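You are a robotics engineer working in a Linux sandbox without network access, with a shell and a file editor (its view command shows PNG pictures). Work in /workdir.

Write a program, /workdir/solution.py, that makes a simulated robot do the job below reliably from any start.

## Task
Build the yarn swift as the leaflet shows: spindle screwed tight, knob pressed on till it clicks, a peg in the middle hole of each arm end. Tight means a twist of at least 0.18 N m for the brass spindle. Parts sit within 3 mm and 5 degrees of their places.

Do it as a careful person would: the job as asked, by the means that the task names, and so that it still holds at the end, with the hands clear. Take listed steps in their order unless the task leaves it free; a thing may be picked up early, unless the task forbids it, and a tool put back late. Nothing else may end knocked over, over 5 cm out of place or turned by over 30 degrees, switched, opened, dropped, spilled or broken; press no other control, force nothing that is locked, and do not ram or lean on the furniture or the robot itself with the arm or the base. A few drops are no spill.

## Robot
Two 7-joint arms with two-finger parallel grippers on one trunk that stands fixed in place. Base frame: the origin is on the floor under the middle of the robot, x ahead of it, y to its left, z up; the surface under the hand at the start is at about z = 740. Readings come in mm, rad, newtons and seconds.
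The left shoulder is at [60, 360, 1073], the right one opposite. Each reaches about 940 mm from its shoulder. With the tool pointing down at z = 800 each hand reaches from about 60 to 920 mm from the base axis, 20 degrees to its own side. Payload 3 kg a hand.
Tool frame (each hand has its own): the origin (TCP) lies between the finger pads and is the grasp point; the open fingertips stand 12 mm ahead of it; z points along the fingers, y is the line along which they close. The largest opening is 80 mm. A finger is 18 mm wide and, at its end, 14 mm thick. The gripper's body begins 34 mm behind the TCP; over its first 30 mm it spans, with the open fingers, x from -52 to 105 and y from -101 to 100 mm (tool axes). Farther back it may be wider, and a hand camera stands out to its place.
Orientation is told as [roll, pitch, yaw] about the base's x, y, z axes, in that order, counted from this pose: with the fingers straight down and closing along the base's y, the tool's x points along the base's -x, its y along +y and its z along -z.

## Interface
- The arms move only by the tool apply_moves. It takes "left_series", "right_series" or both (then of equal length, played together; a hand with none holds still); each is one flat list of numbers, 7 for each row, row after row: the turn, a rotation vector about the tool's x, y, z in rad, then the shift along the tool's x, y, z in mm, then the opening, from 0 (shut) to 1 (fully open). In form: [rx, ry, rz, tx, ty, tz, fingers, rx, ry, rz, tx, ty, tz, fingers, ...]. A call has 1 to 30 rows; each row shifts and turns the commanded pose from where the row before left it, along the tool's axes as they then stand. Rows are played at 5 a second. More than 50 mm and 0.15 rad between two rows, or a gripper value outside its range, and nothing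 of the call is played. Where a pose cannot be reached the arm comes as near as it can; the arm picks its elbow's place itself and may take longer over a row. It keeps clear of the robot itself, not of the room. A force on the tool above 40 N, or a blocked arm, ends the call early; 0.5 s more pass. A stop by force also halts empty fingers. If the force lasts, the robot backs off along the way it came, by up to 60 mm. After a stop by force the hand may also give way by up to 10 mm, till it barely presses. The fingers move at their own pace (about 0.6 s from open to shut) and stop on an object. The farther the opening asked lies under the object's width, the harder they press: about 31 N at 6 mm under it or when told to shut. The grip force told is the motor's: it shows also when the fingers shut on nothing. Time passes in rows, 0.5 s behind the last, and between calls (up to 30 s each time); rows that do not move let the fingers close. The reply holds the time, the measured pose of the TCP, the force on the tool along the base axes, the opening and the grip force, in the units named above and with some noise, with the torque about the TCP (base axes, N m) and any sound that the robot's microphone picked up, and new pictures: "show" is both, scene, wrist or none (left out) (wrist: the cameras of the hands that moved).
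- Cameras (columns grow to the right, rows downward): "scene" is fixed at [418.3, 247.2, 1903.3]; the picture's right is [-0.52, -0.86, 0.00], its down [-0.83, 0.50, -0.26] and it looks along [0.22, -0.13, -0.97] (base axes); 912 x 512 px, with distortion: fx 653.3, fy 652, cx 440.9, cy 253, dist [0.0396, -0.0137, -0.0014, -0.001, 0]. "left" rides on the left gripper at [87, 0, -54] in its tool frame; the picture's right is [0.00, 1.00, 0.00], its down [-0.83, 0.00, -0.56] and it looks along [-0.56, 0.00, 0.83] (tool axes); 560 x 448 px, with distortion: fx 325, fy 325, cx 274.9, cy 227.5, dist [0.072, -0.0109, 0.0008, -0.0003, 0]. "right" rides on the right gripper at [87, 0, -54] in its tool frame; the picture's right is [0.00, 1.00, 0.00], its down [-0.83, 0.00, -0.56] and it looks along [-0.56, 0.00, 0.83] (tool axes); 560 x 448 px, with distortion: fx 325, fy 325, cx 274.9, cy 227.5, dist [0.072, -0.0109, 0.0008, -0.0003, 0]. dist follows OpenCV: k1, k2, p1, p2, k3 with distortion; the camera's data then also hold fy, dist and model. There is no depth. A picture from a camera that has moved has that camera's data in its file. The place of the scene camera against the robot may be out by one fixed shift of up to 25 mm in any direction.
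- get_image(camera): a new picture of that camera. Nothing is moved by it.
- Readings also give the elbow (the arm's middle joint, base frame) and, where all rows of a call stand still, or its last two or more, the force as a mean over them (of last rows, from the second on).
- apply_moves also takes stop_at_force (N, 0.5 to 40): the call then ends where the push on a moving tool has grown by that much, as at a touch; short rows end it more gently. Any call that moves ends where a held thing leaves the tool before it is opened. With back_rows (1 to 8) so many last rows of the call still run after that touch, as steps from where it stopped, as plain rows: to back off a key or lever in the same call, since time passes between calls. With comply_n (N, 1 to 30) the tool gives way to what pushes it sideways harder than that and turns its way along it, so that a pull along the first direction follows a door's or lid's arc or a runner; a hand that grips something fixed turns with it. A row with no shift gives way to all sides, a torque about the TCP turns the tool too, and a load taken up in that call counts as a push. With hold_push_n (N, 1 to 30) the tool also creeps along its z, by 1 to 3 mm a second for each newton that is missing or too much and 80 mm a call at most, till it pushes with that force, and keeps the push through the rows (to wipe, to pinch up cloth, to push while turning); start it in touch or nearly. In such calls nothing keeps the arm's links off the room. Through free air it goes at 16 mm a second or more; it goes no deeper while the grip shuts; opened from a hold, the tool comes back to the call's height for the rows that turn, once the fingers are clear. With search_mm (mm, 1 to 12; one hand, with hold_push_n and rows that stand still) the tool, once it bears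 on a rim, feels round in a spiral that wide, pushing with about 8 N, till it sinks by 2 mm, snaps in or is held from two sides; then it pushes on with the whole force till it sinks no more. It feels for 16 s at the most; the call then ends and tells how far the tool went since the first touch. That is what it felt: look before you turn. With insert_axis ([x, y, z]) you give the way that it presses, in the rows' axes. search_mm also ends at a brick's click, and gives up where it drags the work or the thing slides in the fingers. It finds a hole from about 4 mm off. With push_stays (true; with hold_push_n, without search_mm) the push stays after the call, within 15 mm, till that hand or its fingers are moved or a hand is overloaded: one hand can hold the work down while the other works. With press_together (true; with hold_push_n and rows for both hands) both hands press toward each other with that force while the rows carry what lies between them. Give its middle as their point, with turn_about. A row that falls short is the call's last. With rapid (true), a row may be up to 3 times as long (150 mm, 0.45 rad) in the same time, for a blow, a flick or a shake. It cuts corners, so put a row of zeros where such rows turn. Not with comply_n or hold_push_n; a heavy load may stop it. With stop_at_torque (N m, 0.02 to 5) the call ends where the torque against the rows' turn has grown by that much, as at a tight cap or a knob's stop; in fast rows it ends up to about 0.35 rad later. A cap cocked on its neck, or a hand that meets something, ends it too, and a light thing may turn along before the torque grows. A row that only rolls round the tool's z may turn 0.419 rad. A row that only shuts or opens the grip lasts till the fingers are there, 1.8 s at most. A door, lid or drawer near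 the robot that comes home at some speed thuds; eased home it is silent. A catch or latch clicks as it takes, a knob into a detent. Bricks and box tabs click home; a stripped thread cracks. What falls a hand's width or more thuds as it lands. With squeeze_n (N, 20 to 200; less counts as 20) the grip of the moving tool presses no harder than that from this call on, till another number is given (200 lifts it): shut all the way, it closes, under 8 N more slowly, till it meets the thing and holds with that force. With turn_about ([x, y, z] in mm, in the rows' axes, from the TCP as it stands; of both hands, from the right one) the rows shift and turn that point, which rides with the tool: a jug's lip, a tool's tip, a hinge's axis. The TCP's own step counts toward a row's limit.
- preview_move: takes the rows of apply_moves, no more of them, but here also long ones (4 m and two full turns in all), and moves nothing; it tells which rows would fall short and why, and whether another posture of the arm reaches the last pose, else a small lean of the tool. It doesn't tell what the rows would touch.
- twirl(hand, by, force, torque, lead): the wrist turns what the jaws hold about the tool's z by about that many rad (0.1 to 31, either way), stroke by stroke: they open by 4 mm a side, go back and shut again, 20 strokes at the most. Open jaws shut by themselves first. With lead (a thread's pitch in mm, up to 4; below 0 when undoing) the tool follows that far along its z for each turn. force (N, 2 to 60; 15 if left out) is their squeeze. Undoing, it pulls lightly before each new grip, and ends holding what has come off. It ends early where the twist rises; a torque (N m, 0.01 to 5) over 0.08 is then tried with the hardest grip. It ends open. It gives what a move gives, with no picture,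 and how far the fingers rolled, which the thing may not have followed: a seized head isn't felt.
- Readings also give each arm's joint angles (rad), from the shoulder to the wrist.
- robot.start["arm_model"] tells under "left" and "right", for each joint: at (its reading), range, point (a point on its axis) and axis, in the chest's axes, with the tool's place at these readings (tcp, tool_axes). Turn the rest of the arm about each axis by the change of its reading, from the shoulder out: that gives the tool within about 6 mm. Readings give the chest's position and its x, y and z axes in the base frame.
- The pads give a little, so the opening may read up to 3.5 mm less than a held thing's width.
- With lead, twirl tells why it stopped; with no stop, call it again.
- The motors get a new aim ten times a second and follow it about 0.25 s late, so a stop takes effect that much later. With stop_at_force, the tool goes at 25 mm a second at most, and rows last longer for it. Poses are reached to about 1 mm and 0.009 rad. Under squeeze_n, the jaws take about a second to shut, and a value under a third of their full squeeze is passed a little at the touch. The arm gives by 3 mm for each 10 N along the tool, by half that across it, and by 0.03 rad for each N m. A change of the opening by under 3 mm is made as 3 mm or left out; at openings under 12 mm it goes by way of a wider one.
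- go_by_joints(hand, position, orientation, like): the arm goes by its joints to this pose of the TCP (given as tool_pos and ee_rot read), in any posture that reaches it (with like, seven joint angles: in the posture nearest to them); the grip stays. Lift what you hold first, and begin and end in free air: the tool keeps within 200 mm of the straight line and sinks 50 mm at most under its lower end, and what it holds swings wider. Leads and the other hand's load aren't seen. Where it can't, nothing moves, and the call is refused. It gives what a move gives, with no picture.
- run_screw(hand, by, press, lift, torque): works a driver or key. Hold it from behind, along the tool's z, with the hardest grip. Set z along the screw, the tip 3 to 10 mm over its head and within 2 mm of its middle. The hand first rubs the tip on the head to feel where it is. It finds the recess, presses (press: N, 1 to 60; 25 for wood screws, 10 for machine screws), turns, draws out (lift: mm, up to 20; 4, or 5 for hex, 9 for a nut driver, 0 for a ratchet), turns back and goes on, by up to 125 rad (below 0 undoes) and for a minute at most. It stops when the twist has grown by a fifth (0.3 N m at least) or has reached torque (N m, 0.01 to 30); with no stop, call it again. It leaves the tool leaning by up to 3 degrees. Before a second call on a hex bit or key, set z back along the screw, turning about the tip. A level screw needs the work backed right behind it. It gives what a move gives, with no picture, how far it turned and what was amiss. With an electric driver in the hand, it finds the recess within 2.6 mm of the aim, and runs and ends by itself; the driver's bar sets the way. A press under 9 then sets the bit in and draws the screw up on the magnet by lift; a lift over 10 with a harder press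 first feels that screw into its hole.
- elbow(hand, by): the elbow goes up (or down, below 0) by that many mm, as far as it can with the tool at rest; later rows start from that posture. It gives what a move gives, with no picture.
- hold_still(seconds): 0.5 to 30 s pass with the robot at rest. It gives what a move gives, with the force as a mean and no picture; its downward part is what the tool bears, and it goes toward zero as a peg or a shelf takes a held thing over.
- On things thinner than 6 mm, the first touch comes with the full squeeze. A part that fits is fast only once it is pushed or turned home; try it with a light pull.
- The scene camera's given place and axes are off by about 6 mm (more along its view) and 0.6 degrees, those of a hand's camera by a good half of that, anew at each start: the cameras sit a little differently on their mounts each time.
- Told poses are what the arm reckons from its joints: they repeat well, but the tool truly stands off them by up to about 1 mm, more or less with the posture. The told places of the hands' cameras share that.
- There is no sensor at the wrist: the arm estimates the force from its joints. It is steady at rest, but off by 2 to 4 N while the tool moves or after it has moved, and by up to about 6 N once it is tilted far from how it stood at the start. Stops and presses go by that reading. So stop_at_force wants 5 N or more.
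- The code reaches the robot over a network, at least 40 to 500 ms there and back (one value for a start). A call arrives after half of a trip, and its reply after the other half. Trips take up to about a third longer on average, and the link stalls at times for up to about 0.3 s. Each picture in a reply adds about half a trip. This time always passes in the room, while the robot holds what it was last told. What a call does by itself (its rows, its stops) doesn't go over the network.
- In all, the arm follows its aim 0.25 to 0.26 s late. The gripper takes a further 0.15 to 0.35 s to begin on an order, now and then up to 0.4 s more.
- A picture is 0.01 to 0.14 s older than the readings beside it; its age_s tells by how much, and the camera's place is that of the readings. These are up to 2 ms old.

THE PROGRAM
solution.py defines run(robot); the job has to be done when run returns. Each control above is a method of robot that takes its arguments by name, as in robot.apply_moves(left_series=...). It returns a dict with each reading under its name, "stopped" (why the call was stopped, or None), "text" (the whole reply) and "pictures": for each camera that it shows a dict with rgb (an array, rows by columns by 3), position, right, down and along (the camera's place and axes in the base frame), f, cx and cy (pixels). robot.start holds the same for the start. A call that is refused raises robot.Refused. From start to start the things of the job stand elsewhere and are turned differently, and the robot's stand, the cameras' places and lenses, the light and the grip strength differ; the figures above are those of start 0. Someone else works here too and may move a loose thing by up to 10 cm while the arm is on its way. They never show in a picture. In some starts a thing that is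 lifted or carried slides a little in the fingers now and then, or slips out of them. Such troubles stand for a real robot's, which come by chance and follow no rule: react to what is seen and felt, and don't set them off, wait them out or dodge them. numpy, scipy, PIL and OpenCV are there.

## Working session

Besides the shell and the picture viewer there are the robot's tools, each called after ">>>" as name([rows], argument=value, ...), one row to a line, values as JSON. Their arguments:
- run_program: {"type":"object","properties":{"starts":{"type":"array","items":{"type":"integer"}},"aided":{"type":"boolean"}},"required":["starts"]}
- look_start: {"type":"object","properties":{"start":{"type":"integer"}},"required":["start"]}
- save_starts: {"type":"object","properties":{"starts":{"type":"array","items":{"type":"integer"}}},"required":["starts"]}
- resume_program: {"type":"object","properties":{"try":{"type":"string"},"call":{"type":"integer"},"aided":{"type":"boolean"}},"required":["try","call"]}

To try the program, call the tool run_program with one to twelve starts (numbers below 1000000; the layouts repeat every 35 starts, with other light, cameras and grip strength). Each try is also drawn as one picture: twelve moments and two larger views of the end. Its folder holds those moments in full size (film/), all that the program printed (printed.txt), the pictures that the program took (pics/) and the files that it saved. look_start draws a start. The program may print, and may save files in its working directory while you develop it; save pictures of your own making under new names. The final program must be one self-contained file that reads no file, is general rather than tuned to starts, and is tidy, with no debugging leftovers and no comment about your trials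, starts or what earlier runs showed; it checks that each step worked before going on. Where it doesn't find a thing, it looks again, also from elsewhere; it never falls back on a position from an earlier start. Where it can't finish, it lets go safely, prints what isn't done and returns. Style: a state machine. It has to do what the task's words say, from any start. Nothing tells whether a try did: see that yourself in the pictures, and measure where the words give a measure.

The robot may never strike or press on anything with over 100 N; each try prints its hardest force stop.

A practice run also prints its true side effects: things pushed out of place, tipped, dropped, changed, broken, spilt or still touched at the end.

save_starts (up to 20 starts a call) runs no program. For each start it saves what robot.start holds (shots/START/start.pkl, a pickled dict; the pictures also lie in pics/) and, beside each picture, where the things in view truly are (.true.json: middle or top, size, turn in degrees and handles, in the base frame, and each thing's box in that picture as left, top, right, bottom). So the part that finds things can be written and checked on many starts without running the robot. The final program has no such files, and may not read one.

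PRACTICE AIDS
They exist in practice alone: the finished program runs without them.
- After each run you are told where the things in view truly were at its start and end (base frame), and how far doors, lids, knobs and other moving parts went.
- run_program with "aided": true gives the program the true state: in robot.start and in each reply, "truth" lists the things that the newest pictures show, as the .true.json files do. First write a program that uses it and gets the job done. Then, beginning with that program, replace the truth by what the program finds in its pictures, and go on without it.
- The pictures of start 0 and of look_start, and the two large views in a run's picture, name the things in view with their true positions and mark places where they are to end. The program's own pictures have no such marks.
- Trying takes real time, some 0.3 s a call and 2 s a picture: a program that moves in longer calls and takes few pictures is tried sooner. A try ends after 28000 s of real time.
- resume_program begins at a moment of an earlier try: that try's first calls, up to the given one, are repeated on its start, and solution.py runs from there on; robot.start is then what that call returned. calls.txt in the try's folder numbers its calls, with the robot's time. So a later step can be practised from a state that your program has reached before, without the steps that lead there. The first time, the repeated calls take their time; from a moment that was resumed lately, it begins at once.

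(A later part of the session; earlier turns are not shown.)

```bash
cd /workdir; cat src/00_head.py src/10_shapes.py src/15_parts.py
```

```text
"""Builds the yarn swift: two crossed feet, brass spindle, two crossed arms, knob, four pegs.

The hand cameras calibrate themselves on the parts and find each part by fitting its shape to
the edges in the pictures.  A state machine takes the leaflet's steps in order, checks each one
and repeats what failed.  Units are mm, rad and N; a pose is a 4 x 4 matrix in the base frame.
"""
import contextlib
import copy
import itertools
import math
import re
from collections import Counter, namedtuple
from enum import Enum, auto
from functools import cached_property

import cv2
import numpy as np
from numpy.linalg import inv as inverse
from scipy.optimize import linprog
from scipy.spatial import ConvexHull, cKDTree
from scipy.spatial.transform import Rotation

PI = math.pi
UP = np.array([0.0, 0.0, 1.0])
HANDS = ("left", "right")


class Trouble(Exception):
    """A step did not work."""


class Lost(Trouble):
    """A thing was looked for everywhere and not seen."""


# ---------------------------------------------------------------- poses

def pose(point=(0, 0, 0), turn=(0, 0, 0)):
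    out = np.eye(4)
    out[:3, :3] = cv2.Rodrigues(np.array(turn, float))[0]
    out[:3, 3] = point
    return out


def shift(x=0.0, y=0.0, z=0.0):
    out = np.eye(4)
    out[:3, 3] = x, y, z
    return out


def about(axis, angle):
    return pose(turn=np.eye(3)["xyz".index(axis)] * angle)


def flat(x, y, z, yaw=0.0):
    return pose((x, y, z), (0, 0, yaw))


def carry(frame, points):
    return np.asarray(points, float) @ frame[:3, :3].T + frame[:3, 3]


def turn_of(frame):
    return Rotation.from_matrix(frame[:3, :3]).as_rotvec()


def yaw_of(frame):
    return math.atan2(frame[1, 0], frame[0, 0])


def tilt_of(frame):
    return math.acos(np.clip(frame[2, 2], -1, 1))


def wrap(angle, period=2 * PI):
    return (angle + period / 2) % period - period / 2


def unit(vectors):
    vectors = np.asarray(vectors, float)
    return vectors / np.maximum(np.linalg.norm(vectors, axis=-1, keepdims=True), 1e-9)


def apart(a, b):
    """Distance and angle between two poses."""
    step = inverse(a) @ b
    return np.linalg.norm(step[:3, 3]), np.linalg.norm(turn_of(step))


DOWN = about("y", PI)


def tool_at(point, yaw=0.0, pitch=0.0):
    """Fingers down, camera looking toward yaw; a positive pitch swings the fingertips back."""
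    return flat(*point, yaw) @ about("y", pitch) @ DOWN


def way_up(tools):
    """The steepest direction that runs along the pads."""
    return unit(UP - tools[..., 2:3, 1] * tools[..., :3, 1])


def raised(tools, height=70.0):
    """Tool poses drawn back upward along their pads; by default to where the hand hovers."""
    out = np.array(tools)
    out[..., :3, 3] += height * way_up(out)
    return out


# ---------------------------------------------------------------- shapes

# Tint of each stuff against the table: log red/green, log green/blue, log brightness.
TABLE, BEECH, WALNUT, RED, BRASS, STEEL, RUBBER, PLASTIC, PAPER, YARN, BORE = range(11)
METALS = (BRASS, STEEL)
TINTS = np.array([[0, 0, 0], [0.27, 0.42, 0.15], [0.45, 0.5, -0.7], [0.75, 0.3, -0.1],
                  [0.25, 0.7, 0.2], [0.05, 0.1, 0.1], [0.08, 0.08, -1.2], [0.08, 0.08, 0.3],
                  [0.12, 0.12, 0.45], [-0.6, 0.05, -0.1], [0.3, 0.4, -2.5]])


class Solid:
    """A convex piece of a shape."""

    def __init__(self, corners, stuff):
        self.corners = np.array(corners, float)
        self.stuff = stuff
        hull = ConvexHull(self.corners)
        self.planes = np.unique(hull.equations.round(6), axis=0)
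        self.triangles = self.corners[hull.simplices]
        self.middle = self.corners.mean(0)
        self.radius = np.linalg.norm(self.corners - self.middle, axis=1).max()


def box(xs, ys, zs, stuff):
    return Solid(list(itertools.product(xs, ys, zs)), stuff)


def circle(count):
    angles = (np.arange(count) + 0.5) * 2 * PI / count
    return np.c_[np.cos(angles), np.sin(angles), np.zeros(count)]


class Shape:
    """Convex solids, and points along the edges that a picture may show.

    An edge point is a row: place, direction, the normals of its two faces, stuff inside and
    stuff outside.  The last is -1 unless the edge is a mark on a face, like a hole's rim.
    """

    def __init__(self, stuff, solids=()):
        self.stuff, self.solids = stuff, list(solids)
        self.edges = np.zeros((0, 14))
        self.flanks = np.zeros((0, 5))
        self.spins, self.rests, self.grasps, self.far_grasps = np.eye(4)[None], [], [], []
        self.play = np.zeros(6)

    @cached_property
    def corners(self):
        return np.vstack([solid.corners for solid in self.solids])

    @cached_property
    def core(self):
        """Points well inside the shape."""
        return np.vstack([solid.middle + share * (solid.corners - solid.middle)
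                          for solid in self.solids for share in (0.3, 0.6)])

    @cached_property
    def skin(self):
        """Points all over the shape's surface."""
        spacing = 20 if self.stuff in (PAPER, PLASTIC) else 6
        points = [self.corners]
        for triangle in np.vstack([solid.triangles for solid in self.solids]):
            count = int(np.linalg.norm(triangle - triangle[[1, 2, 0]], axis=1).max() / spacing * 1.5) + 1
            shares = [(i, j, count - i - j) for i in range(count + 1) for j in range(count + 1 - i)]
            points.append(np.array(shares) @ triangle / count)
        points = np.vstack(points)
        return points[np.unique(np.round(points / spacing), axis=0, return_index=True)[1]]

    def add_edge(self, places, directions, first, second, inside, outside=-1):
        rows = np.zeros((len(places), 14))
        rows[:, :3], rows[:, 3:6], rows[:, 6:9], rows[:, 9:12] = places, directions, first, second
        rows[:, 12:] = inside, outside
        self.edges = np.vstack([self.edges, rows])

    def add_line(self, a, b, first, second, stuff, spacing=4.0):
        a, b = np.array(a, float), np.array(b, float)
        count = int(np.clip(np.linalg.norm(b - a) / spacing + 0.37, 3, 40))
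        share = (np.arange(count)[:, None] + 0.75) / (count + 0.5)
        self.add_edge(a + share * (b - a), unit(b - a), first, second, stuff)

    def add_prism(self, outline, width, stuff):
        """Edges of an outline in x and z, counterclockwise, drawn out along y."""
        corners = np.array([(x, 0, z) for x, z in outline], float)
        sides = np.roll(corners, -1, 0) - corners
        normals = unit(np.c_[sides[:, 2], sides[:, 1], -sides[:, 0]])
        half = np.array([0, width / 2, 0])
        for i, corner in enumerate(corners):
            if sides[i - 1] @ normals[i] > 1e-6:
                self.add_line(corner - half, corner + half, normals[i - 1], normals[i], stuff, 2.0)
            if np.linalg.norm(sides[i]) > 4:
                for side in (half, -half):
                    self.add_line(corner + side, corner + sides[i] + side, normals[i], unit(side), stuff)

    def add_mark(self, middle, radius, facing, inside, outside):
        ring = circle(20)
        self.add_edge(np.array(middle) + radius * ring, np.cross(UP, ring), facing * UP, ring,
                      inside, outside)

    def add_turned(self, profile, stuff):
        """A body of revolution about z; the profile lists radius and height from below."""
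        corners = np.array([(0, profile[0][1]), *profile, (0, profile[-1][1])], float)
        sides = np.diff(corners, axis=0)
        normals = unit(np.c_[sides[:, 1], -sides[:, 0]])
        for i in range(1, len(corners) - 1):
            (radius, z), (next_radius, next_z) = corners[i], corners[i + 1]
            if sides[i - 1] @ normals[i] > 1e-6:
                ring = circle(32 if radius > 7 else 14)
                faces = [n[0] * ring + n[1] * UP for n in normals[i - 1:i + 1]]
                self.add_edge(radius * ring + z * UP, np.cross(UP, ring), *faces, stuff)
            if next_z > z:
                ring = circle(12)
                self.solids.append(Solid(np.r_[radius * ring + z * UP, next_radius * ring + next_z * UP], stuff))
                count = int((next_z - z) / 2 + 0.87)
                for share in (np.arange(count) + 0.5) / count:
                    self.flanks = np.vstack([self.flanks, [*(corners[i] + share * sides[i]), *normals[i], stuff]])

    def outline(self, eye):
        """The edge points that bound the shape, or mark it, as seen from eye."""
        edges = self.edges
        sight = unit(eye - edges[:, :3])
        first, second = (sight * edges[:, 6:9]).sum(1), (sight * edges[:, 9:12]).sum(1)
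        found = [edges[np.where(edges[:, 13] >= 0, first > 0.3, first * second < 0)]]
        radius, z, out, up, stuff = self.flanks.T
        cosine = (out * radius - up * (eye[2] - z)) / (out * max(math.hypot(*eye[:2]), 1e-6))
        seen = abs(cosine) < 0.95
        radius, z, out, up, stuff = self.flanks[seen].T
        for side in (1, -1):
            angle = math.atan2(eye[1], eye[0]) + side * np.arccos(cosine[seen])
            c, s = np.cos(angle), np.sin(angle)
            normal = np.c_[out * c, out * s, up]
            found.append(np.c_[radius * c, radius * s, z, -up * c, -up * s, out,
                               normal, normal, stuff, np.full(len(z), -1)])
        return np.vstack(found)

    def depth_along(self, eye, rays):
        """How far each unit ray runs until it meets the shape, and the stuff there."""
        depth, stuff = np.full(len(rays), np.inf), np.zeros(len(rays), int)
        for solid in self.solids:
            offset = solid.middle - eye
            near = np.flatnonzero(offset @ offset - np.maximum(rays @ offset, 0) ** 2 < solid.radius ** 2)
            if len(near):
                rate = rays[near] @ solid.planes[:, :3].T + 1e-12
                meet = -(solid.planes[:, :3] @ eye + solid.planes[:, 3]) / rate
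                enter = np.where(rate < 0, meet, 0).max(1)
                hit = (enter < np.where(rate > 0, meet, np.inf).min(1)) & (enter < depth[near])
                depth[near[hit]], stuff[near[hit]] = enter[hit], solid.stuff
        return depth, stuff

    def gap_to(self, points, within=np.inf):
        """A lower bound of each point's distance from the shape, capped at within."""
        gap = np.full(len(points), within, float)
        for solid in self.solids:
            near = np.flatnonzero(((points - solid.middle) ** 2).sum(1) < (solid.radius + within) ** 2)
            if len(near):
                beyond = (points[near] @ solid.planes[:, :3].T + solid.planes[:, 3]).max(1)
                gap[near] = np.minimum(gap[near], beyond)
        return gap

# ---------------------------------------------------------------- the parts

# A way to lie on the table: pose, size of the part that a top view shows, yaws worth a try.
Rest = namedtuple("Rest", "at length width height yaws")


class Grasp:
    """The tool's pose on a part; only a firm grasp may fit the part.

    A grasp of an overturned bar comes from so many quarter turns round the bar's length.
    """

    def __init__(self, tool, width, cost, firm, quarters=0):
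        self.tool, self.width, self.cost, self.firm, self.quarters = tool, width, cost, firm, quarters


def spins(count):
    return np.array([about("z", 2 * PI * i / count) for i in range(count)])


class Bar(Shape):
    """A bar with a half-lap notch; its origin is the middle of its underside as it is fitted."""

    def __init__(self, length, width, height, notch_up, stuff, holes):
        end, lap, half = length / 2, width / 2 + 0.6, height / 2
        sides = (-width / 2, width / 2)
        super().__init__(stuff, [box((-end, -lap), sides, (0, height), stuff), box((lap, end), sides, (0, height), stuff),
                                 box((-lap, lap), sides, (0, half) if notch_up else (half, height), stuff)])
        outline = [(-end, 0), (end, 0), (end, height), (lap, height), (lap, half), (-lap, half),
                   (-lap, height), (-end, height)]
        self.add_prism(outline if notch_up else [(-x, height - z) for x, z in outline], width, stuff)
        for x, radius in holes:
            self.add_mark((x, 0, half if notch_up and x == 0 else height), radius, 1, BORE, stuff)
        self.spins = spins(2)
        self.play = (0.4, 0.4, 0, 0, 0, 0.03)
        for quarters in (0, 1, 2, -1):
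            across, up = (height, width) if quarters % 2 else (width, height)
            lying = shift(z=up / 2) @ about("x", quarters * PI / 2) @ shift(z=-half)
            self.rests.append(Rest(lying, length, across, up, 1))
            offsets = [*np.arange(lap + 13, end - 10, 18)] + [0] * (quarters == 0)
            for offset, lean in itertools.product(offsets, np.radians((0, 12, -12, 24, -24, 36, -36))):
                tips = 12 * math.cos(lean) + 9.5 * abs(math.sin(lean))
                for x in {offset, -offset}:
                    tool = inverse(lying) @ tool_at((x, 0, tips + 2.5), 0, lean)
                    cost = abs(offset - lap - 13) / 10 + (x < 0) * 0.5 + 7 * abs(lean)
                    self.grasps.append(Grasp(tool, across, cost, offset < lap + 35 and not quarters, quarters))
        self.far_grasps = self.grasps


class Turned(Shape):
    """A body of revolution about z."""

    def __init__(self, stuff, *sections):
        super().__init__(stuff)
        for profile, own_stuff in sections:
            self.add_turned(profile, own_stuff)
        self.spins = spins(24)
        self.play = (0.4, 0.4, 0.3, 0.01, 0.01, 0)

    def add_grasps(self, z, width, cost, firm, leans, back=0.0):
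        """Grasps across the axis at height z; each lean is from the axis, in degrees, with its cost."""
        for lean, extra in leans.items():
            for angle in {lean, -lean}:
                tool = tool_at((0, 0, z), 0, math.radians(angle)) @ shift(z=-back)
                self.grasps.append(Grasp(tool, width, cost + extra, firm))

    def add_far_grasps(self, z, width, leans, back):
        """Grasps with the very fingertips, at finely spaced leans."""
        self.far_grasps += [Grasp(tool_at((0, 0, z), 0, math.radians(angle)) @ shift(z=-back), width, 5, False)
                            for lean in leans for angle in {lean, -lean}]


LYING = about("y", PI / 2)
END_FOR_END = shift(z=32) @ about("x", PI)

LOWER_FOOT = Bar(220, 40, 20, True, WALNUT, [])
LOWER_FOOT.add_mark((0, 0, 10), 8.1, 1, BRASS, WALNUT)
LOWER_FOOT.add_mark((0, 0, 10), 4, 1, BORE, BRASS)
UPPER_FOOT = Bar(220, 40, 20, False, WALNUT, [(0, 4.7)])
ARM_HOLES = [(0, 4.4)] + [(side * x, 5.3) for side in (1, -1) for x in (85, 110, 135)]
LOWER_ARM = Bar(310, 32, 18, True, BEECH, ARM_HOLES)
UPPER_ARM = Bar(310, 32, 18, False, BEECH, ARM_HOLES)

SPINDLE = Turned(BRASS, ([(3.8, -15.5), (3.8, 0)], STEEL),
                 ([(15.7, 0), (15.7, 4), (14, 4), (14, 28), (15.7, 28), (15.7, 32)], BRASS),
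                 ([(4, 32), (4, 61.7), (3, 62.5)], STEEL))
SPINDLE.add_mark((0, 0, 61.7), 4, 1, STEEL, STEEL)
SPINDLE.play = (0.3, 0.3, 0.3, 0, 0, 0)
SPINDLE.rests = [Rest(shift(-16, 0, 15.7) @ LYING, 32, 31, 31, 8)]
SPINDLE.add_grasps(48, 7.8, 0, True, {0: 0, 15: 1, 30: 1, 45: 1, 60: 1, 75: 1}, back=3)
SPINDLE.add_grasps(52, 7.8, 3, False, {45: 1, 60: 1, 90: 0, 105: 1, 120: 2}, back=6)
SPINDLE.add_grasps(16, 28, 0, False, {90: 0})
SPINDLE.add_grasps(16, 31.4, 2, False, {45: 2, 60: 1, 75: 0, 105: 0, 120: 1, 135: 2}, back=4)
SPINDLE.grasps += [Grasp(shift(z=16) @ about("x", side * PI / 2) @ shift(z=-back), 32, cost, False)
                   for side in (1, -1) for back, cost in ((18, 2), (21.5, 6))]
SPINDLE.far_grasps = SPINDLE.grasps[-4:]
SPINDLE.add_far_grasps(16, 31.4, range(50, 131, 5), back=6)
SPINDLE.add_far_grasps(55, 7.8, range(50, 91, 5), back=7)
SPINDLE.add_far_grasps(-12, 7.6, range(90, 131, 5), back=7)

KNOB = Turned(RED, ([(11.2, 0), (11.2, 9.4), (12.5, 9.4), (14.1, 20.8), (8.9, 28.5)], RED))
KNOB.rests = [Rest(np.eye(4), 26, 26, 28, 1), Rest(shift(-14, 0, 11.1) @ about("y", 1.43), 28, 26, 26, 8),
              Rest(shift(-12, 0, 23.3) @ about("y", 2.165), 28, 26, 30, 8), Rest(shift(z=28.5) @ about("y", PI), 26, 26, 28, 1)]
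KNOB.add_grasps(17, 28, 0, True, {0: 0})
KNOB.add_grasps(18, 28, 0, True, {15: 2, 30: 5, 45: 8, 60: 9, 75: 10}, back=3)
KNOB.add_grasps(19, 28, 3, False, {45: 3, 90: 2, 105: 2, 120: 2, 135: 3, 150: 1, 165: 1}, back=7)
KNOB.add_far_grasps(19.5, 28, range(5, 180, 5), back=7)

PEG = Turned(RED, ([(4.85, -16), (4.85, 0), (9, 0), (9, 19), (7, 30), (7, 64), (10, 78.5), (5.8, 84.3)], RED))
PEG.rests = [Rest(shift(-40, 0, 9) @ about("y", 1.557), 88, 17, 18, 2)]
PEG.add_grasps(57, 14, 0, True, {0: 0, 15: 2, 30: 4, 45: 6})
PEG.add_grasps(47, 14, 5, True, {60: 1, 75: 0, 90: 1}, back=8)

BLOCK = Shape(BEECH, [box((-100, 100), (-60, 60), (0, 24), BEECH)])
BLOCK.add_prism([(-100, 0), (100, 0), (100, 24), (-100, 24)], 120, BEECH)
BLOCK.add_mark((75, 35, 24), 5.75, 1, BORE, BEECH)
BLOCK.rests = [Rest(np.eye(4), 200, 120, 24, 2)]
SPINDLE_SLOT = shift(75, 35, 24)
PEG_SLOTS = [shift(x, y, 24) for x, y in ((-75, 35), (-40, -35), (-5, 35), (30, -35))]

LEAFLET_SIDE = [(0, 0), (200, 0), (140, 300)]
LEAFLET = Shape(PAPER, [Solid([(x, y, z) for x, z in LEAFLET_SIDE for y in (-210, 210)], PAPER)])
LEAFLET.add_prism(LEAFLET_SIDE, 420, PAPER)
LEAFLET.edges = LEAFLET.edges[LEAFLET.edges[:, 0] < LEAFLET.edges[:, 2] * 140 / 300 + 1]
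YARN_BALL = Turned(YARN, ([(40, 0), (53, 20), (53, 60), (40, 82)], YARN))
```

```bash
cd /workdir; cat src/40_arm.py src/50_scene.py
```

```text
# ---------------------------------------------------------------- one arm

FULL_OPENING = 80.0
GIVE = 0.35  # mm that the arm yields for each newton


class Arm:
    """One arm: its latest readings, its camera, the part that it holds, and its plain moves."""

    def __init__(self, robot, name):
        self.robot, self.name, self.camera = robot, name, Camera()
        model = robot.start["arm_model"][name]
        self.shoulder = np.add(model["point"][0], robot.start["chest position"])
        self.side = np.sign(self.shoulder[1])
        self.roll_range = np.sort(np.sign(np.dot(model["axis"][6], model["tool_axes"][2])) * np.array(model["range"][6]))
        self.load = self.in_hand = self.hold = None
        self.opening, self.clicks, self.blocked = FULL_OPENING, 0, False
        self.read(robot.start)
        self.first_view = self.view_in(robot.start)
        self.eye = inverse(self.tool) @ self.first_view.told

    def read(self, reply):
        turn = Rotation.from_euler("xyz", reply[self.name + "_ee_rot"]).as_rotvec()
        self.tool = pose(reply[self.name + "_tool_pos"], turn) @ DOWN
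        self.width = reply[self.name + "_gripper_width"]
        self.force = np.array(reply[self.name + "_contact_force"])
        self.moment = np.array(reply[self.name + "_moment"])
        self.joints = np.array(reply[self.name + "_joint angles"])
        self.clicks += bool(re.search("heard:.*(snap|click)", reply["text"]))
        if self.load:
            self.load.at = self.tool @ self.in_hand
        return reply["stopped"]

    def view_in(self, reply):
        return View(reply["pictures"][self.name], self.camera, fingers_at(self.tool, self.width))

    def picture(self):
        return self.view_in(self.robot.get_image(camera=self.name))

    def view_from(self, tool):
        return self.first_view.imagined(tool @ self.eye, self.hand_at(tool)[1:])

    def hand_at(self, tool):
        """The hand and its load, with the tool at a pose."""
        hand = gripper_at(tool, max(self.width, self.opening))
        return hand + [Thing("load", self.load.shape, tool @ self.in_hand)] if self.load else hand

    def sweep(self, start, end, stride=40.0):
        """Poses from start to end; the roll goes the way round that the last joint allows."""
        rolls = Posture(self, [start, end]).roll
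        swing = unit(np.cross(start[:3, 2], end[:3, 2])) * math.acos(np.clip(start[:3, 2] @ end[:3, 2], -1, 1))
        line = end[:3, 3] - start[:3, 3]
        for count in itertools.count(int(np.linalg.norm(line) / stride) + 1):
            shares = np.arange(1, count + 1) / count
            tools = np.array([shift(*start[:3, 3] + share * line) @ pose(turn=share * swing) @ shift(*-start[:3, 3]) @ start
                              for share in shares])
            lacking = np.interp(shares, (0, 1), rolls) - Posture(self, tools).roll
            tools = [tool @ about("z", angle) for tool, angle in zip(tools, lacking)]
            if count > 90 or max(apart(a, b)[1] for a, b in zip([start, *tools], tools)) < 0.13:
                return tools

    def play(self, tools, **options):
        """Takes the tool through the poses; returns why it was stopped, if it was."""
        steps = [inverse(a) @ b for a, b in zip([self.tool, *tools], tools)]
        rows = [[*turn_of(step), *step[:3, 3], self.opening / FULL_OPENING] for step in steps]
        for first in range(0, len(rows), 30):
            options[self.name + "_series"] = np.ravel(rows[first:first + 30]).tolist()
            stopped = self.read(self.robot.apply_moves(**options))
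            if self.load and self.width < self.hold.grasp.width - 6:
                part, self.load = self.load, None
                part.lose()
                raise Trouble(f"the {part.name} slipped out of the fingers")
            if stopped:
                return stopped
        return None

    def follow(self, tools):
        """A move through free air that has to arrive."""
        stopped = self.play([*tools, tools[-1]])
        self.blocked = bool(stopped) or apart(self.tool, tools[-1])[0] > 6
        if self.blocked:
            raise Trouble(f"the {self.name} hand did not get through: {stopped or 'out of reach'}")

    def move(self, goal):
        self.follow(self.sweep(self.tool, goal))

    def untwist(self):
        """Trades the upper arm's twist for a turn of the shoulder; the tool stays where it is."""
        self.read(self.robot.elbow(hand=self.name, by=200))
        like = self.joints * (1, 0, 0, 1, 1, 1, 1) + np.eye(7)[0] * self.joints[2]
        angles = Rotation.from_matrix((self.tool @ inverse(DOWN))[:3, :3]).as_euler("xyz")
        self.read(self.robot.go_by_joints(hand=self.name, position=self.tool[:3, 3].tolist(),
                                          orientation=angles.tolist(), like=like.tolist()))

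    def settle(self, goal, tip):
        """Small moves until the point of the tool that belongs at tip is there."""
        point = carry(inverse(goal), tip)
        for _ in range(3):
            miss, askew = tip - carry(self.tool, point), apart(self.tool, goal)[1] > 0.01
            if np.linalg.norm(miss[:2]) < 0.3 and not askew:
                break
            self.move(goal if askew else shift(*miss) @ self.tool)

    def feel(self, goal, force, stride=5.0):
        """A slow move that ends at a touch; returns whether it did."""
        return bool(self.play(self.sweep(self.tool, goal, stride), stop_at_force=force))

    def press(self, force, rows, **options):
        """Presses straight down, however the tool leans."""
        self.play([self.tool] * rows, hold_push_n=force, insert_axis=(-self.tool[2, :3]).tolist(), **options)

    def push_along(self, step, force):
        """Shifts the tool while it presses straight down."""
        self.play(self.sweep(self.tool, shift(*step) @ self.tool, 6), hold_push_n=force, insert_axis=(-self.tool[2, :3]).tolist())

    def ease_off(self):
        """Takes back what the arm has given under its push."""
        if self.force[2] > 6:
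            self.play([shift(z=GIVE * self.force[2]) @ self.tool])

    def roll(self, angle, stride, lead=0.0, **options):
        """Turns about the tool's z and advances by lead for each rad."""
        angles = np.linspace(0, angle, math.ceil(abs(angle) / stride - 1e-6) + 1)[1:]
        if self.play([self.tool @ pose((0, 0, lead * a), (0, 0, a)) for a in angles], **options):
            raise Trouble(f"the {self.name} hand was stopped in its turn")

    def reach_for(self, part, tool, opening):
        """Brings the fingers from hovering down around a part."""
        self.opening = min(opening, FULL_OPENING)
        self.follow([raised(tool)] * 3)
        if self.feel(tool, 10):
            raise Trouble(f"the fingers met something on their way to the {part.name}")

    def grip(self, part, width):
        self.set_opening(0)
        if not width - 5 < self.width < width + 3.5:
            raise Trouble(f"the fingers missed the {part.name}")

    def set_opening(self, opening, **options):
        self.opening = min(opening, FULL_OPENING)
        self.play([self.tool], **options)

    def take(self, part, hold):
        self.load, self.in_hand, self.hold = part, inverse(self.tool) @ part.at, hold
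        part.on, part.held, part.doubted = None, True, None

    def withdraw(self, gap):
        """Lets go and takes the hand up."""
        start = self.tool
        if self.load:
            self.load.held, self.load = False, None
        self.set_opening(self.width + 2 * gap)
        self.feel(raised(start, 30), 15)
        self.opening = FULL_OPENING
        self.play([*self.sweep(self.tool, raised(start)), raised(start)])


# ---------------------------------------------------------------- what stands where

GOOD_MATCH = {BRASS: 0.3, WALNUT: 0.45, BEECH: 0.45, RED: 0.45}
GOOD_SUPPORT = 0.45
SAG = (0.3, 0.7, 1.0, 0.003, 0.02, 0.003)  # how the heavy spindle creeps between the pads


class Scene:
    """The things on the table, as far as the pictures have shown them."""

    def __init__(self):
        self.table = Table(740.0)
        self.leaflet, self.yarn = Thing("leaflet", LEAFLET), Thing("yarn", YARN_BALL)
        self.block = Thing("block", BLOCK)
        self.lower_foot, self.upper_foot = Thing("lower foot", LOWER_FOOT), Thing("upper foot", UPPER_FOOT)
        self.lower_arm, self.upper_arm = Thing("lower arm", LOWER_ARM), Thing("upper arm", UPPER_ARM)
        self.spindle, self.knob = Thing("spindle", SPINDLE), Thing("knob", KNOB)
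        self.pegs = [Thing("peg", PEG) for _ in PEG_SLOTS]
        self.bars = [self.lower_foot, self.upper_foot, self.lower_arm, self.upper_arm]
        self.parts = [self.lower_foot, self.upper_foot, self.spindle, self.lower_arm, self.upper_arm, self.knob, *self.pegs]
        self.pin_in_doubt = False

    def known(self, *without):
        things = (self.leaflet, self.yarn, self.block, *self.parts)
        return [thing for thing in things if thing.at is not None and not thing.held and thing not in without]

    def group(self, thing):
        """A thing and all that rides on it."""
        return [thing] + [rider for part in self.parts if part.on is thing for rider in self.group(part)]

    def rests_on(self, thing, other):
        return (thing.at is not None and thing.at[2, 3] > self.table.z + 3
                and Obstacles([thing], self.table).clearance([other], 3, [other]) < 2)

    def put(self, thing, at):
        motion = at @ inverse(thing.at)
        for member in self.group(thing):
            member.at = motion @ member.at

    def calibrate(self, views, reaches):
        """Fits the cameras' mounts, the table's height and all the parts to the views at once."""
        things = self.known(self.leaflet, self.yarn)
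        height = Freedom(things, (0, 0, 20, 0, 0, 0), np.eye(4))
        freedoms = [sliding(*self.group(thing)) for thing in things if thing.on is None]
        freedoms += [MountFreedom(camera) for camera in {view.camera: None for view in views}]
        fit(views, things, [height, *freedoms, *map(JitterFreedom, views)], self.known(), reaches)
        self.table.z += height.moved[2]

    def find_block(self, views):
        """The pegs tell the block from anything else, and which way round it stands."""
        self.block.at = None
        scene, best = self.known(), 0.0
        for score, at in search(views, BLOCK, scene, self.table, BLOCK.rests):
            block = Thing("trial", BLOCK, at)
            chosen = best_views(views, block, scene, 4)
            redness = np.mean([filling(chosen, Thing("trial", PEG, at @ slot), [*scene, block]) for slot in PEG_SLOTS])
            if redness > -0.15 and score + 2 * redness > best:
                best, self.block.at = score + 2 * redness, at
        if self.block.at is not None:
            for peg, slot in zip(self.pegs, PEG_SLOTS):
                peg.at, peg.on = self.block.at @ slot, self.block

    def find_bystanders(self, views):
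        """The ball of yarn, and the leaflet by its lower edge, which faces the robot."""
        self.leaflet.at = self.yarn.at = None
        covers, z = [view.cover(()) for view in views], self.table.z
        wool = np.where(self.table.inset > 0, plan_view(views, covers, YARN, z + 5), -0.5)
        for x, y, _ in peaks(wool, 70, 70, 1):
            self.yarn.at = flat(x, y, z)
        paper = np.where(self.table.inset > 40, plan_view(views, covers, PAPER, z), -0.5)
        for x, y, yaw in peaks(np.minimum(paper, -np.roll(paper, int(30 / CELL), 0)), 420, 30, 1):
            self.leaflet.at = flat(x, y, z, wrap(yaw - PI / 2, PI)) @ shift(-15)
            fit(views, [self.leaflet], [sliding(self.leaflet)], self.known(), (16, 8, 4, 2))

    def find(self, part, views, strictness=1.0, as_laid_out=False):
        """Searches for a part on the whole table, and where it may sit in something."""
        part.lose()
        scene, needed = self.known(), strictness * GOOD_MATCH[part.shape.stuff]
        rests = part.shape.rests[:1] if as_laid_out else part.shape.rests
        matches = [(score, at, None) for score, at in search(views, part.shape, scene, self.table, rests, not as_laid_out)]
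        for seat, taker in self.seats(part) + self.slots(part) + self.perches(part):
            chosen = best_views(views, Thing("trial", part.shape, seat), scene, 4)
            for leaning in (False, True) if part in self.pegs else (not taker,):
                score, at = try_pose(chosen, part.shape, seat, scene, (12, 6, 3, 2) if leaning else (4, 2), leaning)
                if apart(seat, at)[0] < (4 if leaning else 2.5) and score > needed:
                    matches.append((score + 0.15 * bool(taker) - 0.05 * leaning * bool(taker), at, taker))
        if not as_laid_out and all(match[0] < needed + 0.2 for match in matches):
            matches += self.matches_on_top(part.shape, views)
        score, at, on = max(matches, key=lambda match: match[0], default=(0, None, None))
        if score > needed:
            part.at, part.on = at, on
            if part is self.spindle and tilt_of(at) > 1:
                self.orient_spindle(best_views(views, part, scene, 3))

    def matches_on_top(self, shape, views):
        """Where a shape may have come to lie on the block, on other bars or on the swift."""
        scene, matches = self.known(), []
        for level in (21, 70) if self.lower_arm.on else (21,):
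            for score, at in search(views, shape, scene, self.table, shape.rests, level=level)[:3]:
                at = propped(shape, shift(z=-6) @ at, scene, self.table)
                if at is not None and score > 0.2:
                    chosen = best_views(views, Thing("trial", shape, at), scene, 4)
                    score, at = try_pose(chosen, shape, at, scene, (12, 6, 3, 2), True)
                    matches.append((0.85 * score, at, None))
        return matches

    def top_board(self, root):
        """What best shows where a stack stands."""
        return [root, *(thing for thing in self.group(root) if thing in self.bars)][-1]

    def find_group(self, root, views):
        """Searches for the block or the swift by its topmost board; it is taken to have turned little."""
        top, before = self.top_board(root), root.at
        was, rest = top.at, top.shape.rests[0]._replace(yaws=1)
        matches = search(views, top.shape, self.known(*self.group(root)), self.table, [rest], level=max(was[2, 3] - self.table.z, 0))
        turns = (0, PI / 2) if top in (self.upper_foot, self.upper_arm) else (0,)
        for (_, at), turn in itertools.product(matches, turns):
            yaw = yaw_of(was) + wrap(yaw_of(at) + turn - yaw_of(was), PI)
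            self.put(root, flat(*at[:3, 3], yaw) @ inverse(was) @ before)
            if abs(yaw - yaw_of(was)) < PI / (2 * len(turns)) and self.track(top, views):
                return True
        self.put(root, before)
        return False

    def check(self, thing, views):
        """Whether a thing is where it should be; None where the views cannot tell."""
        chosen = best_views(views, thing, self.known(thing), 3)
        if chosen and vagueness([Edges(view, thing, self.known()) for view in chosen], thing.at[:3, 3]) < 0.6:
            return self.track(thing, chosen)
        return None

    def refresh(self, views):
        """Checks all that the views should show and searches for the rest; returns what is missing."""
        missing = []
        for root in [thing for thing in self.known(self.leaflet, self.yarn) if not thing.on]:
            top = self.top_board(root)
            if self.check(top, views) is False:
                if root in self.parts and len(self.group(root)) == 1:
                    root.lose()
                elif not self.find_group(root, views):
                    missing.append(root)
                    continue
            for rider in self.group(root)[1:]:
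                if rider not in self.bars and len(self.group(rider)) == 1 and self.check(rider, views) is False:
                    rider.lose()
        for part in self.parts:
            if part.at is None:
                self.find(part, views)
        return missing + [part for part in self.parts if part.at is None]

    def orient_spindle(self, views):
        """Turns the lying spindle's long pin to the end that shows one, and notes if that is in doubt."""
        scene, merits = self.known(self.spindle), []
        ways = self.spindle.at, self.spindle.at @ END_FOR_END
        for at in ways:
            contrast = pin_contrast(views, at, scene)
            tip = carry(at, [(0, 0, 58)])
            buried = any(thing.shape.gap_to(carry(inverse(thing.at), tip), 5)[0] < -1 for thing in scene)
            merits.append(-1 if buried else 0.22 if contrast is None else contrast)
        self.spindle.at, self.pin_in_doubt = ways[np.argmax(merits)], np.ptp(merits) < 0.15

    def survey(self, views):
        """Finds everything roughly, calibrates the cameras on it, and finds it again."""
        self.table.trace(views)
        for parts, strictness, reaches in ((self.bars, 0.1, (8, 5, 3, 2)), ([*self.bars, self.knob, self.spindle], 1, (3, 2))):
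            for part in self.parts:
                part.lose()
            self.find_bystanders(views)
            self.find_block(views)
            for part in parts:
                self.find(part, views, strictness, as_laid_out=True)
            self.calibrate(views, reaches)

    def track(self, thing, views, turns=()):
        """Corrects the pose of a thing and of all that it is joined to; returns whether it was there."""
        root = thing
        while root.on:
            root = root.on
        group = self.group(root)
        before = [member.at for member in group]
        best = GOOD_SUPPORT, before

        def plays(ways):
            return [Freedom(self.group(member), np.multiply(member.shape.play, ways), member.at) for member in group[1:]]

        if isinstance(root.shape, Turned) and tilt_of(root.at) > 1:
            turns = (0.2, -0.2)
        for turn, widely in ((0, False), *((turn, True) for turn in (0, *turns))):
            if best[0] < 0.7:
                middle = carry(root.at, root.shape.core.mean(0))
                self.put(root, flat(*middle, turn) @ shift(*-middle) @ root.at)
                if widely:
                    fit(views, group, [sliding(*group), *plays((0, 0, 0, 0, 0, 1))], self.known(), (12, 6, 3))
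                freedom = Freedom(group, (1.5, 1.5, 0, 0, 0, 0.02), shift(*root.at[:3, 3]))
                all_edges = fit(views, group, [freedom, *plays(1)], self.known(), (4, 2.5, 2), lenient=True)
                score = support(edges for edges in all_edges if edges.thing is thing) - 0.03 * widely
                if score > best[0]:
                    best = score, [member.at for member in group]
                for member, at in zip(group, before):
                    member.at = at
        for member, at in zip(group, best[1]):
            member.at = at
        return best[1] is not before

    def swift(self):
        return self.group(self.lower_foot)

    def seats(self, part):
        """Where a part can go on the swift as that stands now, each with the part that takes it."""
        swift = self.swift()
        below = self.knob if part in self.pegs else self.parts[self.parts.index(part) - 1]
        if part is self.lower_foot or below not in swift or below.at is None or below.held:
            return []
        if part is self.upper_foot:
            return [(below.at @ about("z", PI / 2), below)]
        if part is self.spindle:
            return [(below.at @ shift(z=height), below) for height in (25.5, 23, 20)]
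        if part in self.pegs:
            holes = [(arm.at @ shift(side * 110, 0, 18), arm) for arm in (self.lower_arm, self.upper_arm) for side in (1, -1)]
            return sorted(self.vacant(holes), key=lambda hole: -hole[0][0, 3])
        x, y = carry(self.spindle.at, (0, 0, 50))[:2]
        yaw = yaw_of(self.lower_arm.at) + PI / 2 if part is self.upper_arm else yaw_of(self.lower_foot.at)
        return [(flat(x, y, self.table.z + (74 if part is self.knob else 52), yaw), below)]

    def slots(self, part):
        """Where a part may stand in the block."""
        slots = PEG_SLOTS if part in self.pegs else [SPINDLE_SLOT] if part is self.spindle else []
        return [] if self.block.at is None else self.vacant([(self.block.at @ slot, self.block) for slot in slots])

    def perches(self, part):
        """How the spindle may lean in the foot's hole when it has missed the nut."""
        if part is not self.spindle or not self.seats(part):
            return []
        return [(self.upper_foot.at @ spin @ pose((0, 0, 15), (0, 0.16, 0)) @ shift(z=10.5), None) for spin in spins(6)]

    def vacant(self, holes):
        return [hole for hole in holes if all(apart(hole[0], peg.at)[0] > 10 for peg in self.pegs if peg.on)]

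    def track_load(self, arm, view):
        """Corrects how a part sits in the fingers; a large slide or swing in them has to show clearly."""
        part, before = arm.load, arm.load.at
        frame, up = arm.tool.copy(), way_up(arm.tool)
        frame[:3, 0], frame[:3, 2] = np.cross(frame[:3, 1], up), up
        slack, swing = 1.0 if isinstance(part.shape, Bar) else 0.2, 0.004 if part.shape is PEG else 0.1

        def match(drop, spread, reaches):
            part.at = shift(*-drop * up) @ before
            all_edges = fit([view], [part], [Freedom([part], spread, frame)], [*self.known(), part], reaches)
            return *agreement(all_edges, part), part.at

        share, count, at = match(0, SAG if part.shape is SPINDLE else (0.5 * slack, 0.7, 0.3, 0.003, 0.004, 0.003), (5, 3, 2))
        for drop in (0, 5, 10):
            if share < 0.75:
                better, new_count, slid = match(drop, (2 * slack, 0.7, 3, 0.005, swing, 0.01), (16, 8, 4, 2.5))
                if better > 0.6 and (better - share) * min(count, new_count, 100) > 20:
                    share, at = better, slid
        part.at = at if share > 0.3 else before
        arm.take(part, arm.hold)
        return share
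```

```bash
cd /workdir; cat src/60_work.py
```

```text
# ---------------------------------------------------------------- looking, picking and placing

TAPS = ((0, 0), (2.4, 0), (-2.4, 0), (0, 1.7), (0, -1.7))  # along the pads, and across them


class Worker:
    """Looks, picks and places with one hand at a time; the other waits out of the way."""

    def __init__(self, robot):
        self.arms = [Arm(robot, name) for name in HANDS]
        self.scene = Scene()

    def obstacles(self, *without):
        return Obstacles(self.scene.known(*without), self.scene.table)

    def parked(self, arm):
        return apart(arm.tool, self.scene.table.parking(arm.side))[0] < 30

    def park(self, arm):
        """Takes an arm out of the way, by feel if need be, and there undoes any twist of its upper arm."""
        goal = self.scene.table.parking(arm.side)
        if not self.parked(arm):
            try:
                way = self.route(arm, goal)
            except Trouble:
                arm.feel(shift(z=max(goal[2, 3] - arm.tool[2, 3], 0)) @ arm.tool, 12)
                arm.feel(goal, 12)
            else:
                arm.follow(way)
        if abs(arm.joints[2]) > 0.6:
            arm.untwist()

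    def route(self, arm, goal):
        """The lowest clear way up, across and down; an empty hand stays above all loose things."""
        obstacles = self.obstacles()
        floor = self.scene.table.z + (45 if arm.load else 125)
        heights = np.arange(min(arm.tool[2, 3], goal[2, 3]), floor + 300, 20)
        for margin, height in itertools.product((18, 8, 3), heights):
            start, end = (shift(z=max(height - tool[2, 3], 0)) @ tool for tool in (arm.tool, goal))
            across = [start, *arm.sweep(start, end, 25)]
            hands = [arm.hand_at(tool) for tool in across]
            if (min(map(lowest, hands)) > floor
                    and Posture(arm, across).passable().all()
                    and all(obstacles.clearance(hand, margin + 1) > margin and obstacles.clear_of_arm(arm, tool)
                            for hand, tool in zip(hands, across))):
                corners = [arm.tool, start, end, goal]
                return [tool for a, b in zip(corners, corners[1:]) if sum(apart(a, b)) > 0.01 for tool in arm.sweep(a, b)]
        raise Trouble(f"the {arm.name} hand has no clear way")

    def travel(self, arm, goal):
        for other in self.arms:
            if other is not arm or abs(arm.joints[2]) > 1.5:
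                self.park(other)
        distance, angle = apart(arm.tool, goal)
        try:
            way = arm.sweep(arm.tool, goal) if distance < 10 and angle < 0.15 else self.route(arm, goal)
        except Trouble:
            self.park(arm)
            way = self.route(arm, goal)
        arm.follow(way)

    def aimed(self, arm, point, yaw, pitch, distance):
        """The tool pose from which the hand's camera has a point in the middle of its picture."""
        tool = tool_at((0, 0, 0), yaw, pitch)
        return shift(*point - carry(tool @ arm.eye, (0, 0, distance))) @ tool

    def look(self, arm):
        view = arm.picture()
        if arm.load:
            self.scene.track_load(arm, view)
            view.hand = arm.hand_at(arm.tool)[1:]
        return view

    def scan(self):
        """Pictures of the whole table from high up, with each camera from several sides."""
        views, z = [], self.scene.table.z
        for arm in self.arms:
            arm.opening = FULL_OPENING
            arm.move(shift(z=max(z + 260 - arm.tool[2, 3], 0)) @ arm.tool)
            arm.move(tool_at((400, 1.05 * arm.shoulder[1], z + 320)))
        for arm in self.arms:
            side, rest = arm.side, arm.tool
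            middle = np.array([700, 50 + 250 * side, z])
            tools = [tool_at((610, y * side, z + 340), 0, 0.35) for y in (370, 50)]
            tools += [self.aimed(arm, middle, yaw * side, pitch, 320) for yaw, pitch in ((-1.3, 0.25), (0, -0.1), (1.2, 0.25))]
            for tool in tools:
                arm.move(tool)
                views.append(self.look(arm))
            arm.move(rest)
        return views

    def study(self, point, radius, count, earlier=()):
        """Pictures from the free viewpoints that add the most to what is seen around a point."""
        arms = [arm for arm in self.arms if arm.load] or self.arms
        obstacles, floor = self.obstacles(), self.scene.table.z + 128
        targets = point + radius * np.r_[circle(12), 0.6 * circle(8), 0.2 * circle(3)]
        screens = [thing for thing in self.scene.known() if np.linalg.norm(thing.at[:3, 3] - point) > 35]
        choices = []
        for arm, yaw, pitch, far in itertools.product(arms, np.arange(12) * PI / 6, (0, 0.25, 0.5), (0, 60, 130)):
            for aside in (-100, 100) if arm.load else (0,):
                tool = self.aimed(arm, point, yaw, pitch, 210 + 0.6 * radius + far) @ shift(y=aside)
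                posture, hand = Posture(arm, tool), arm.hand_at(tool)
                if (posture.possible()[0] and lowest(hand) > floor and obstacles.clearance(hand, 26) > 25
                        and obstacles.clear_of_arm(arm, tool)):
                    view = arm.view_from(tool)
                    cost = posture.strain()[0] + far / 80 - 2 * pitch + self.parked(arm)
                    choices.append((cost, arm, tool, view.at[:3, 3], view.sees(targets, screens)))
        views = list(earlier)
        while choices and len(views) < len(earlier) + count:
            worth = 6 / len(targets) / (1 + sum(view.sees(targets, screens) for view in views))
            eyes = np.array([point] + [view.at[:3, 3] for view in views])
            choices.sort(key=lambda choice: choice[0] - np.sum(worth * choice[4])
                         + np.clip(150 - np.linalg.norm(eyes - choice[3], axis=1), 0, None).sum() / 30)
            _, arm, tool, _, _ = choices.pop(0)
            self.travel(arm, tool)
            views.append(self.look(arm))
        return views[len(earlier):]

    def pick(self, part, hold):
        """Takes a part up; returns False, untouched, where it no longer lies as planned."""
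        arm, scene = hold.arm, self.scene
        part.at = hold.at
        self.travel(arm, raised(hold.tool))
        view = self.look(arm)
        if not scene.track(part, [view]) and part.doubt():
            part.lose()
            raise Trouble(f"the {part.name} is not where it was")
        if part is scene.spindle and tilt_of(part.at) > 1 and scene.pin_in_doubt:
            scene.orient_spindle([view])
        tool = part.at @ inverse(hold.at) @ hold.tool
        distance, angle = apart(hold.tool, tool)
        if distance > 4 or angle > 0.1 or Posture(arm, tool).stretch[0] > 719:
            return False
        arm.reach_for(part, tool, hold.grasp.width + 2 * hold.gap)
        arm.grip(part, hold.grasp.width)
        part.at = tool @ inverse(hold.grasp.tool)
        arm.take(part, hold)
        arm.feel(shift(z=25) @ arm.tool, 25)
        arm.move(shift(z=60) @ tool)
        self.look(arm)
        return True

    def sight(self, arm, tool, target, point):
        """The shift of a tool pose that best shows a point of a target past the held part."""
        obstacles, others = self.obstacles(), self.scene.known()
        ahead = unit((tool @ arm.eye)[:3, 2] * (1, 1, 0))
        choices = []
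        for back, aside, up in itertools.product((-30, 0, 30, 60, 90), (-40, 0, 40), (10, 40, 70)):
            there = shift(*aside * np.cross(UP, ahead) - back * ahead + up * UP) @ tool
            hand = arm.hand_at(there)
            if Posture(arm, there).possible()[0] and obstacles.clearance(hand, 11) > 10 and obstacles.clear_of_arm(arm, there):
                edges = Edges(arm.view_from(there), target, others)
                choices.append((vagueness([edges], point) + math.hypot(back, aside, up) / 1500, there))
        return min(choices, key=lambda choice: choice[0], default=(0, raised(tool)))[1]

    def line_up(self, arm, spin, height):
        """Brings the held part to a height above its seat; returns the tool's pose at the seat."""
        scene, part = self.scene, arm.load

        def seated():
            return scene.seats(part)[0][0] @ spin @ inverse(arm.in_hand)

        seat, taker = scene.seats(part)[0]
        self.travel(arm, self.sight(arm, shift(z=height) @ seated(), taker, seat[:3, 3]))
        if not scene.track(taker, [self.look(arm)]) and taker.doubt():
            raise Trouble(f"the {taker.name} is not where it was")
        arm.move(shift(z=arm.tool[2, 3] - seated()[2, 3]) @ seated())
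        if arm.feel(shift(z=height) @ seated(), 12):
            raise Trouble(f"the {part.name} met something on its way down")
        self.look(arm)
        tip = carry(shift(z=height) @ scene.seats(part)[0][0], (0, 0, part.shape.corners[:, 2].min()))
        arm.settle(shift(z=height) @ seated(), tip)
        return seated()

    def lower(self, arm, tool, play, beyond=4.0):
        """Lowers the held part till it bears, feeling for the way in if that is more than play too high.

        The spindle would swing in the fingers if it were dragged, so it taps around instead.
        """
        tapping = arm.load.shape is SPINDLE
        across = tool[:3, 1]
        arm.feel(shift(z=-beyond) @ tool, 8, 2.0)
        for x, y in TAPS if tapping else TAPS[:1]:
            if arm.tool[2, 3] > tool[2, 3] + play:
                if tapping:
                    arm.move(shift(*x * np.cross(across, UP) + y * across + (arm.tool[2, 3] - tool[2, 3] + 2) * UP) @ tool)
                else:
                    arm.press(10, 3, search_mm=3)
                arm.feel(shift(z=tool[2, 3] - beyond - arm.tool[2, 3]) @ arm.tool, 9, 2.0)
        return arm.tool[2, 3] - tool[2, 3]

    def widest_swing(self, point, width, obstacles):
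        """The arm that can roll the farthest with its fingers down around a point: arm, first pose, angle."""
        swings = []
        for arm in self.arms:
            middle = tool_at(point) @ about("z", -Posture(arm, tool_at(point)).roll[0])
            tools = [middle @ about("z", roll) for roll in np.arange(arm.roll_range[0] + 0.3, arm.roll_range[1] - 0.3, 0.2)]
            posture = Posture(arm, [*tools, *raised(tools)])
            clear = posture.possible().reshape(2, -1).all(0) & [obstacles.room(arm, tool, width)[0] >= 6 for tool in tools]
            for usable, run in itertools.groupby(zip(clear, tools), key=lambda pair: pair[0]):
                run = [tool for _, tool in run]
                if usable and len(run) > 3:
                    swings.append((len(run) - posture.stretch[0] / 50, arm, run[0], 0.2 * (len(run) - 1)))
        if not swings:
            raise Trouble("no hand has room to turn the spindle")
        return max(swings, key=lambda swing: swing[0])[1:]
```

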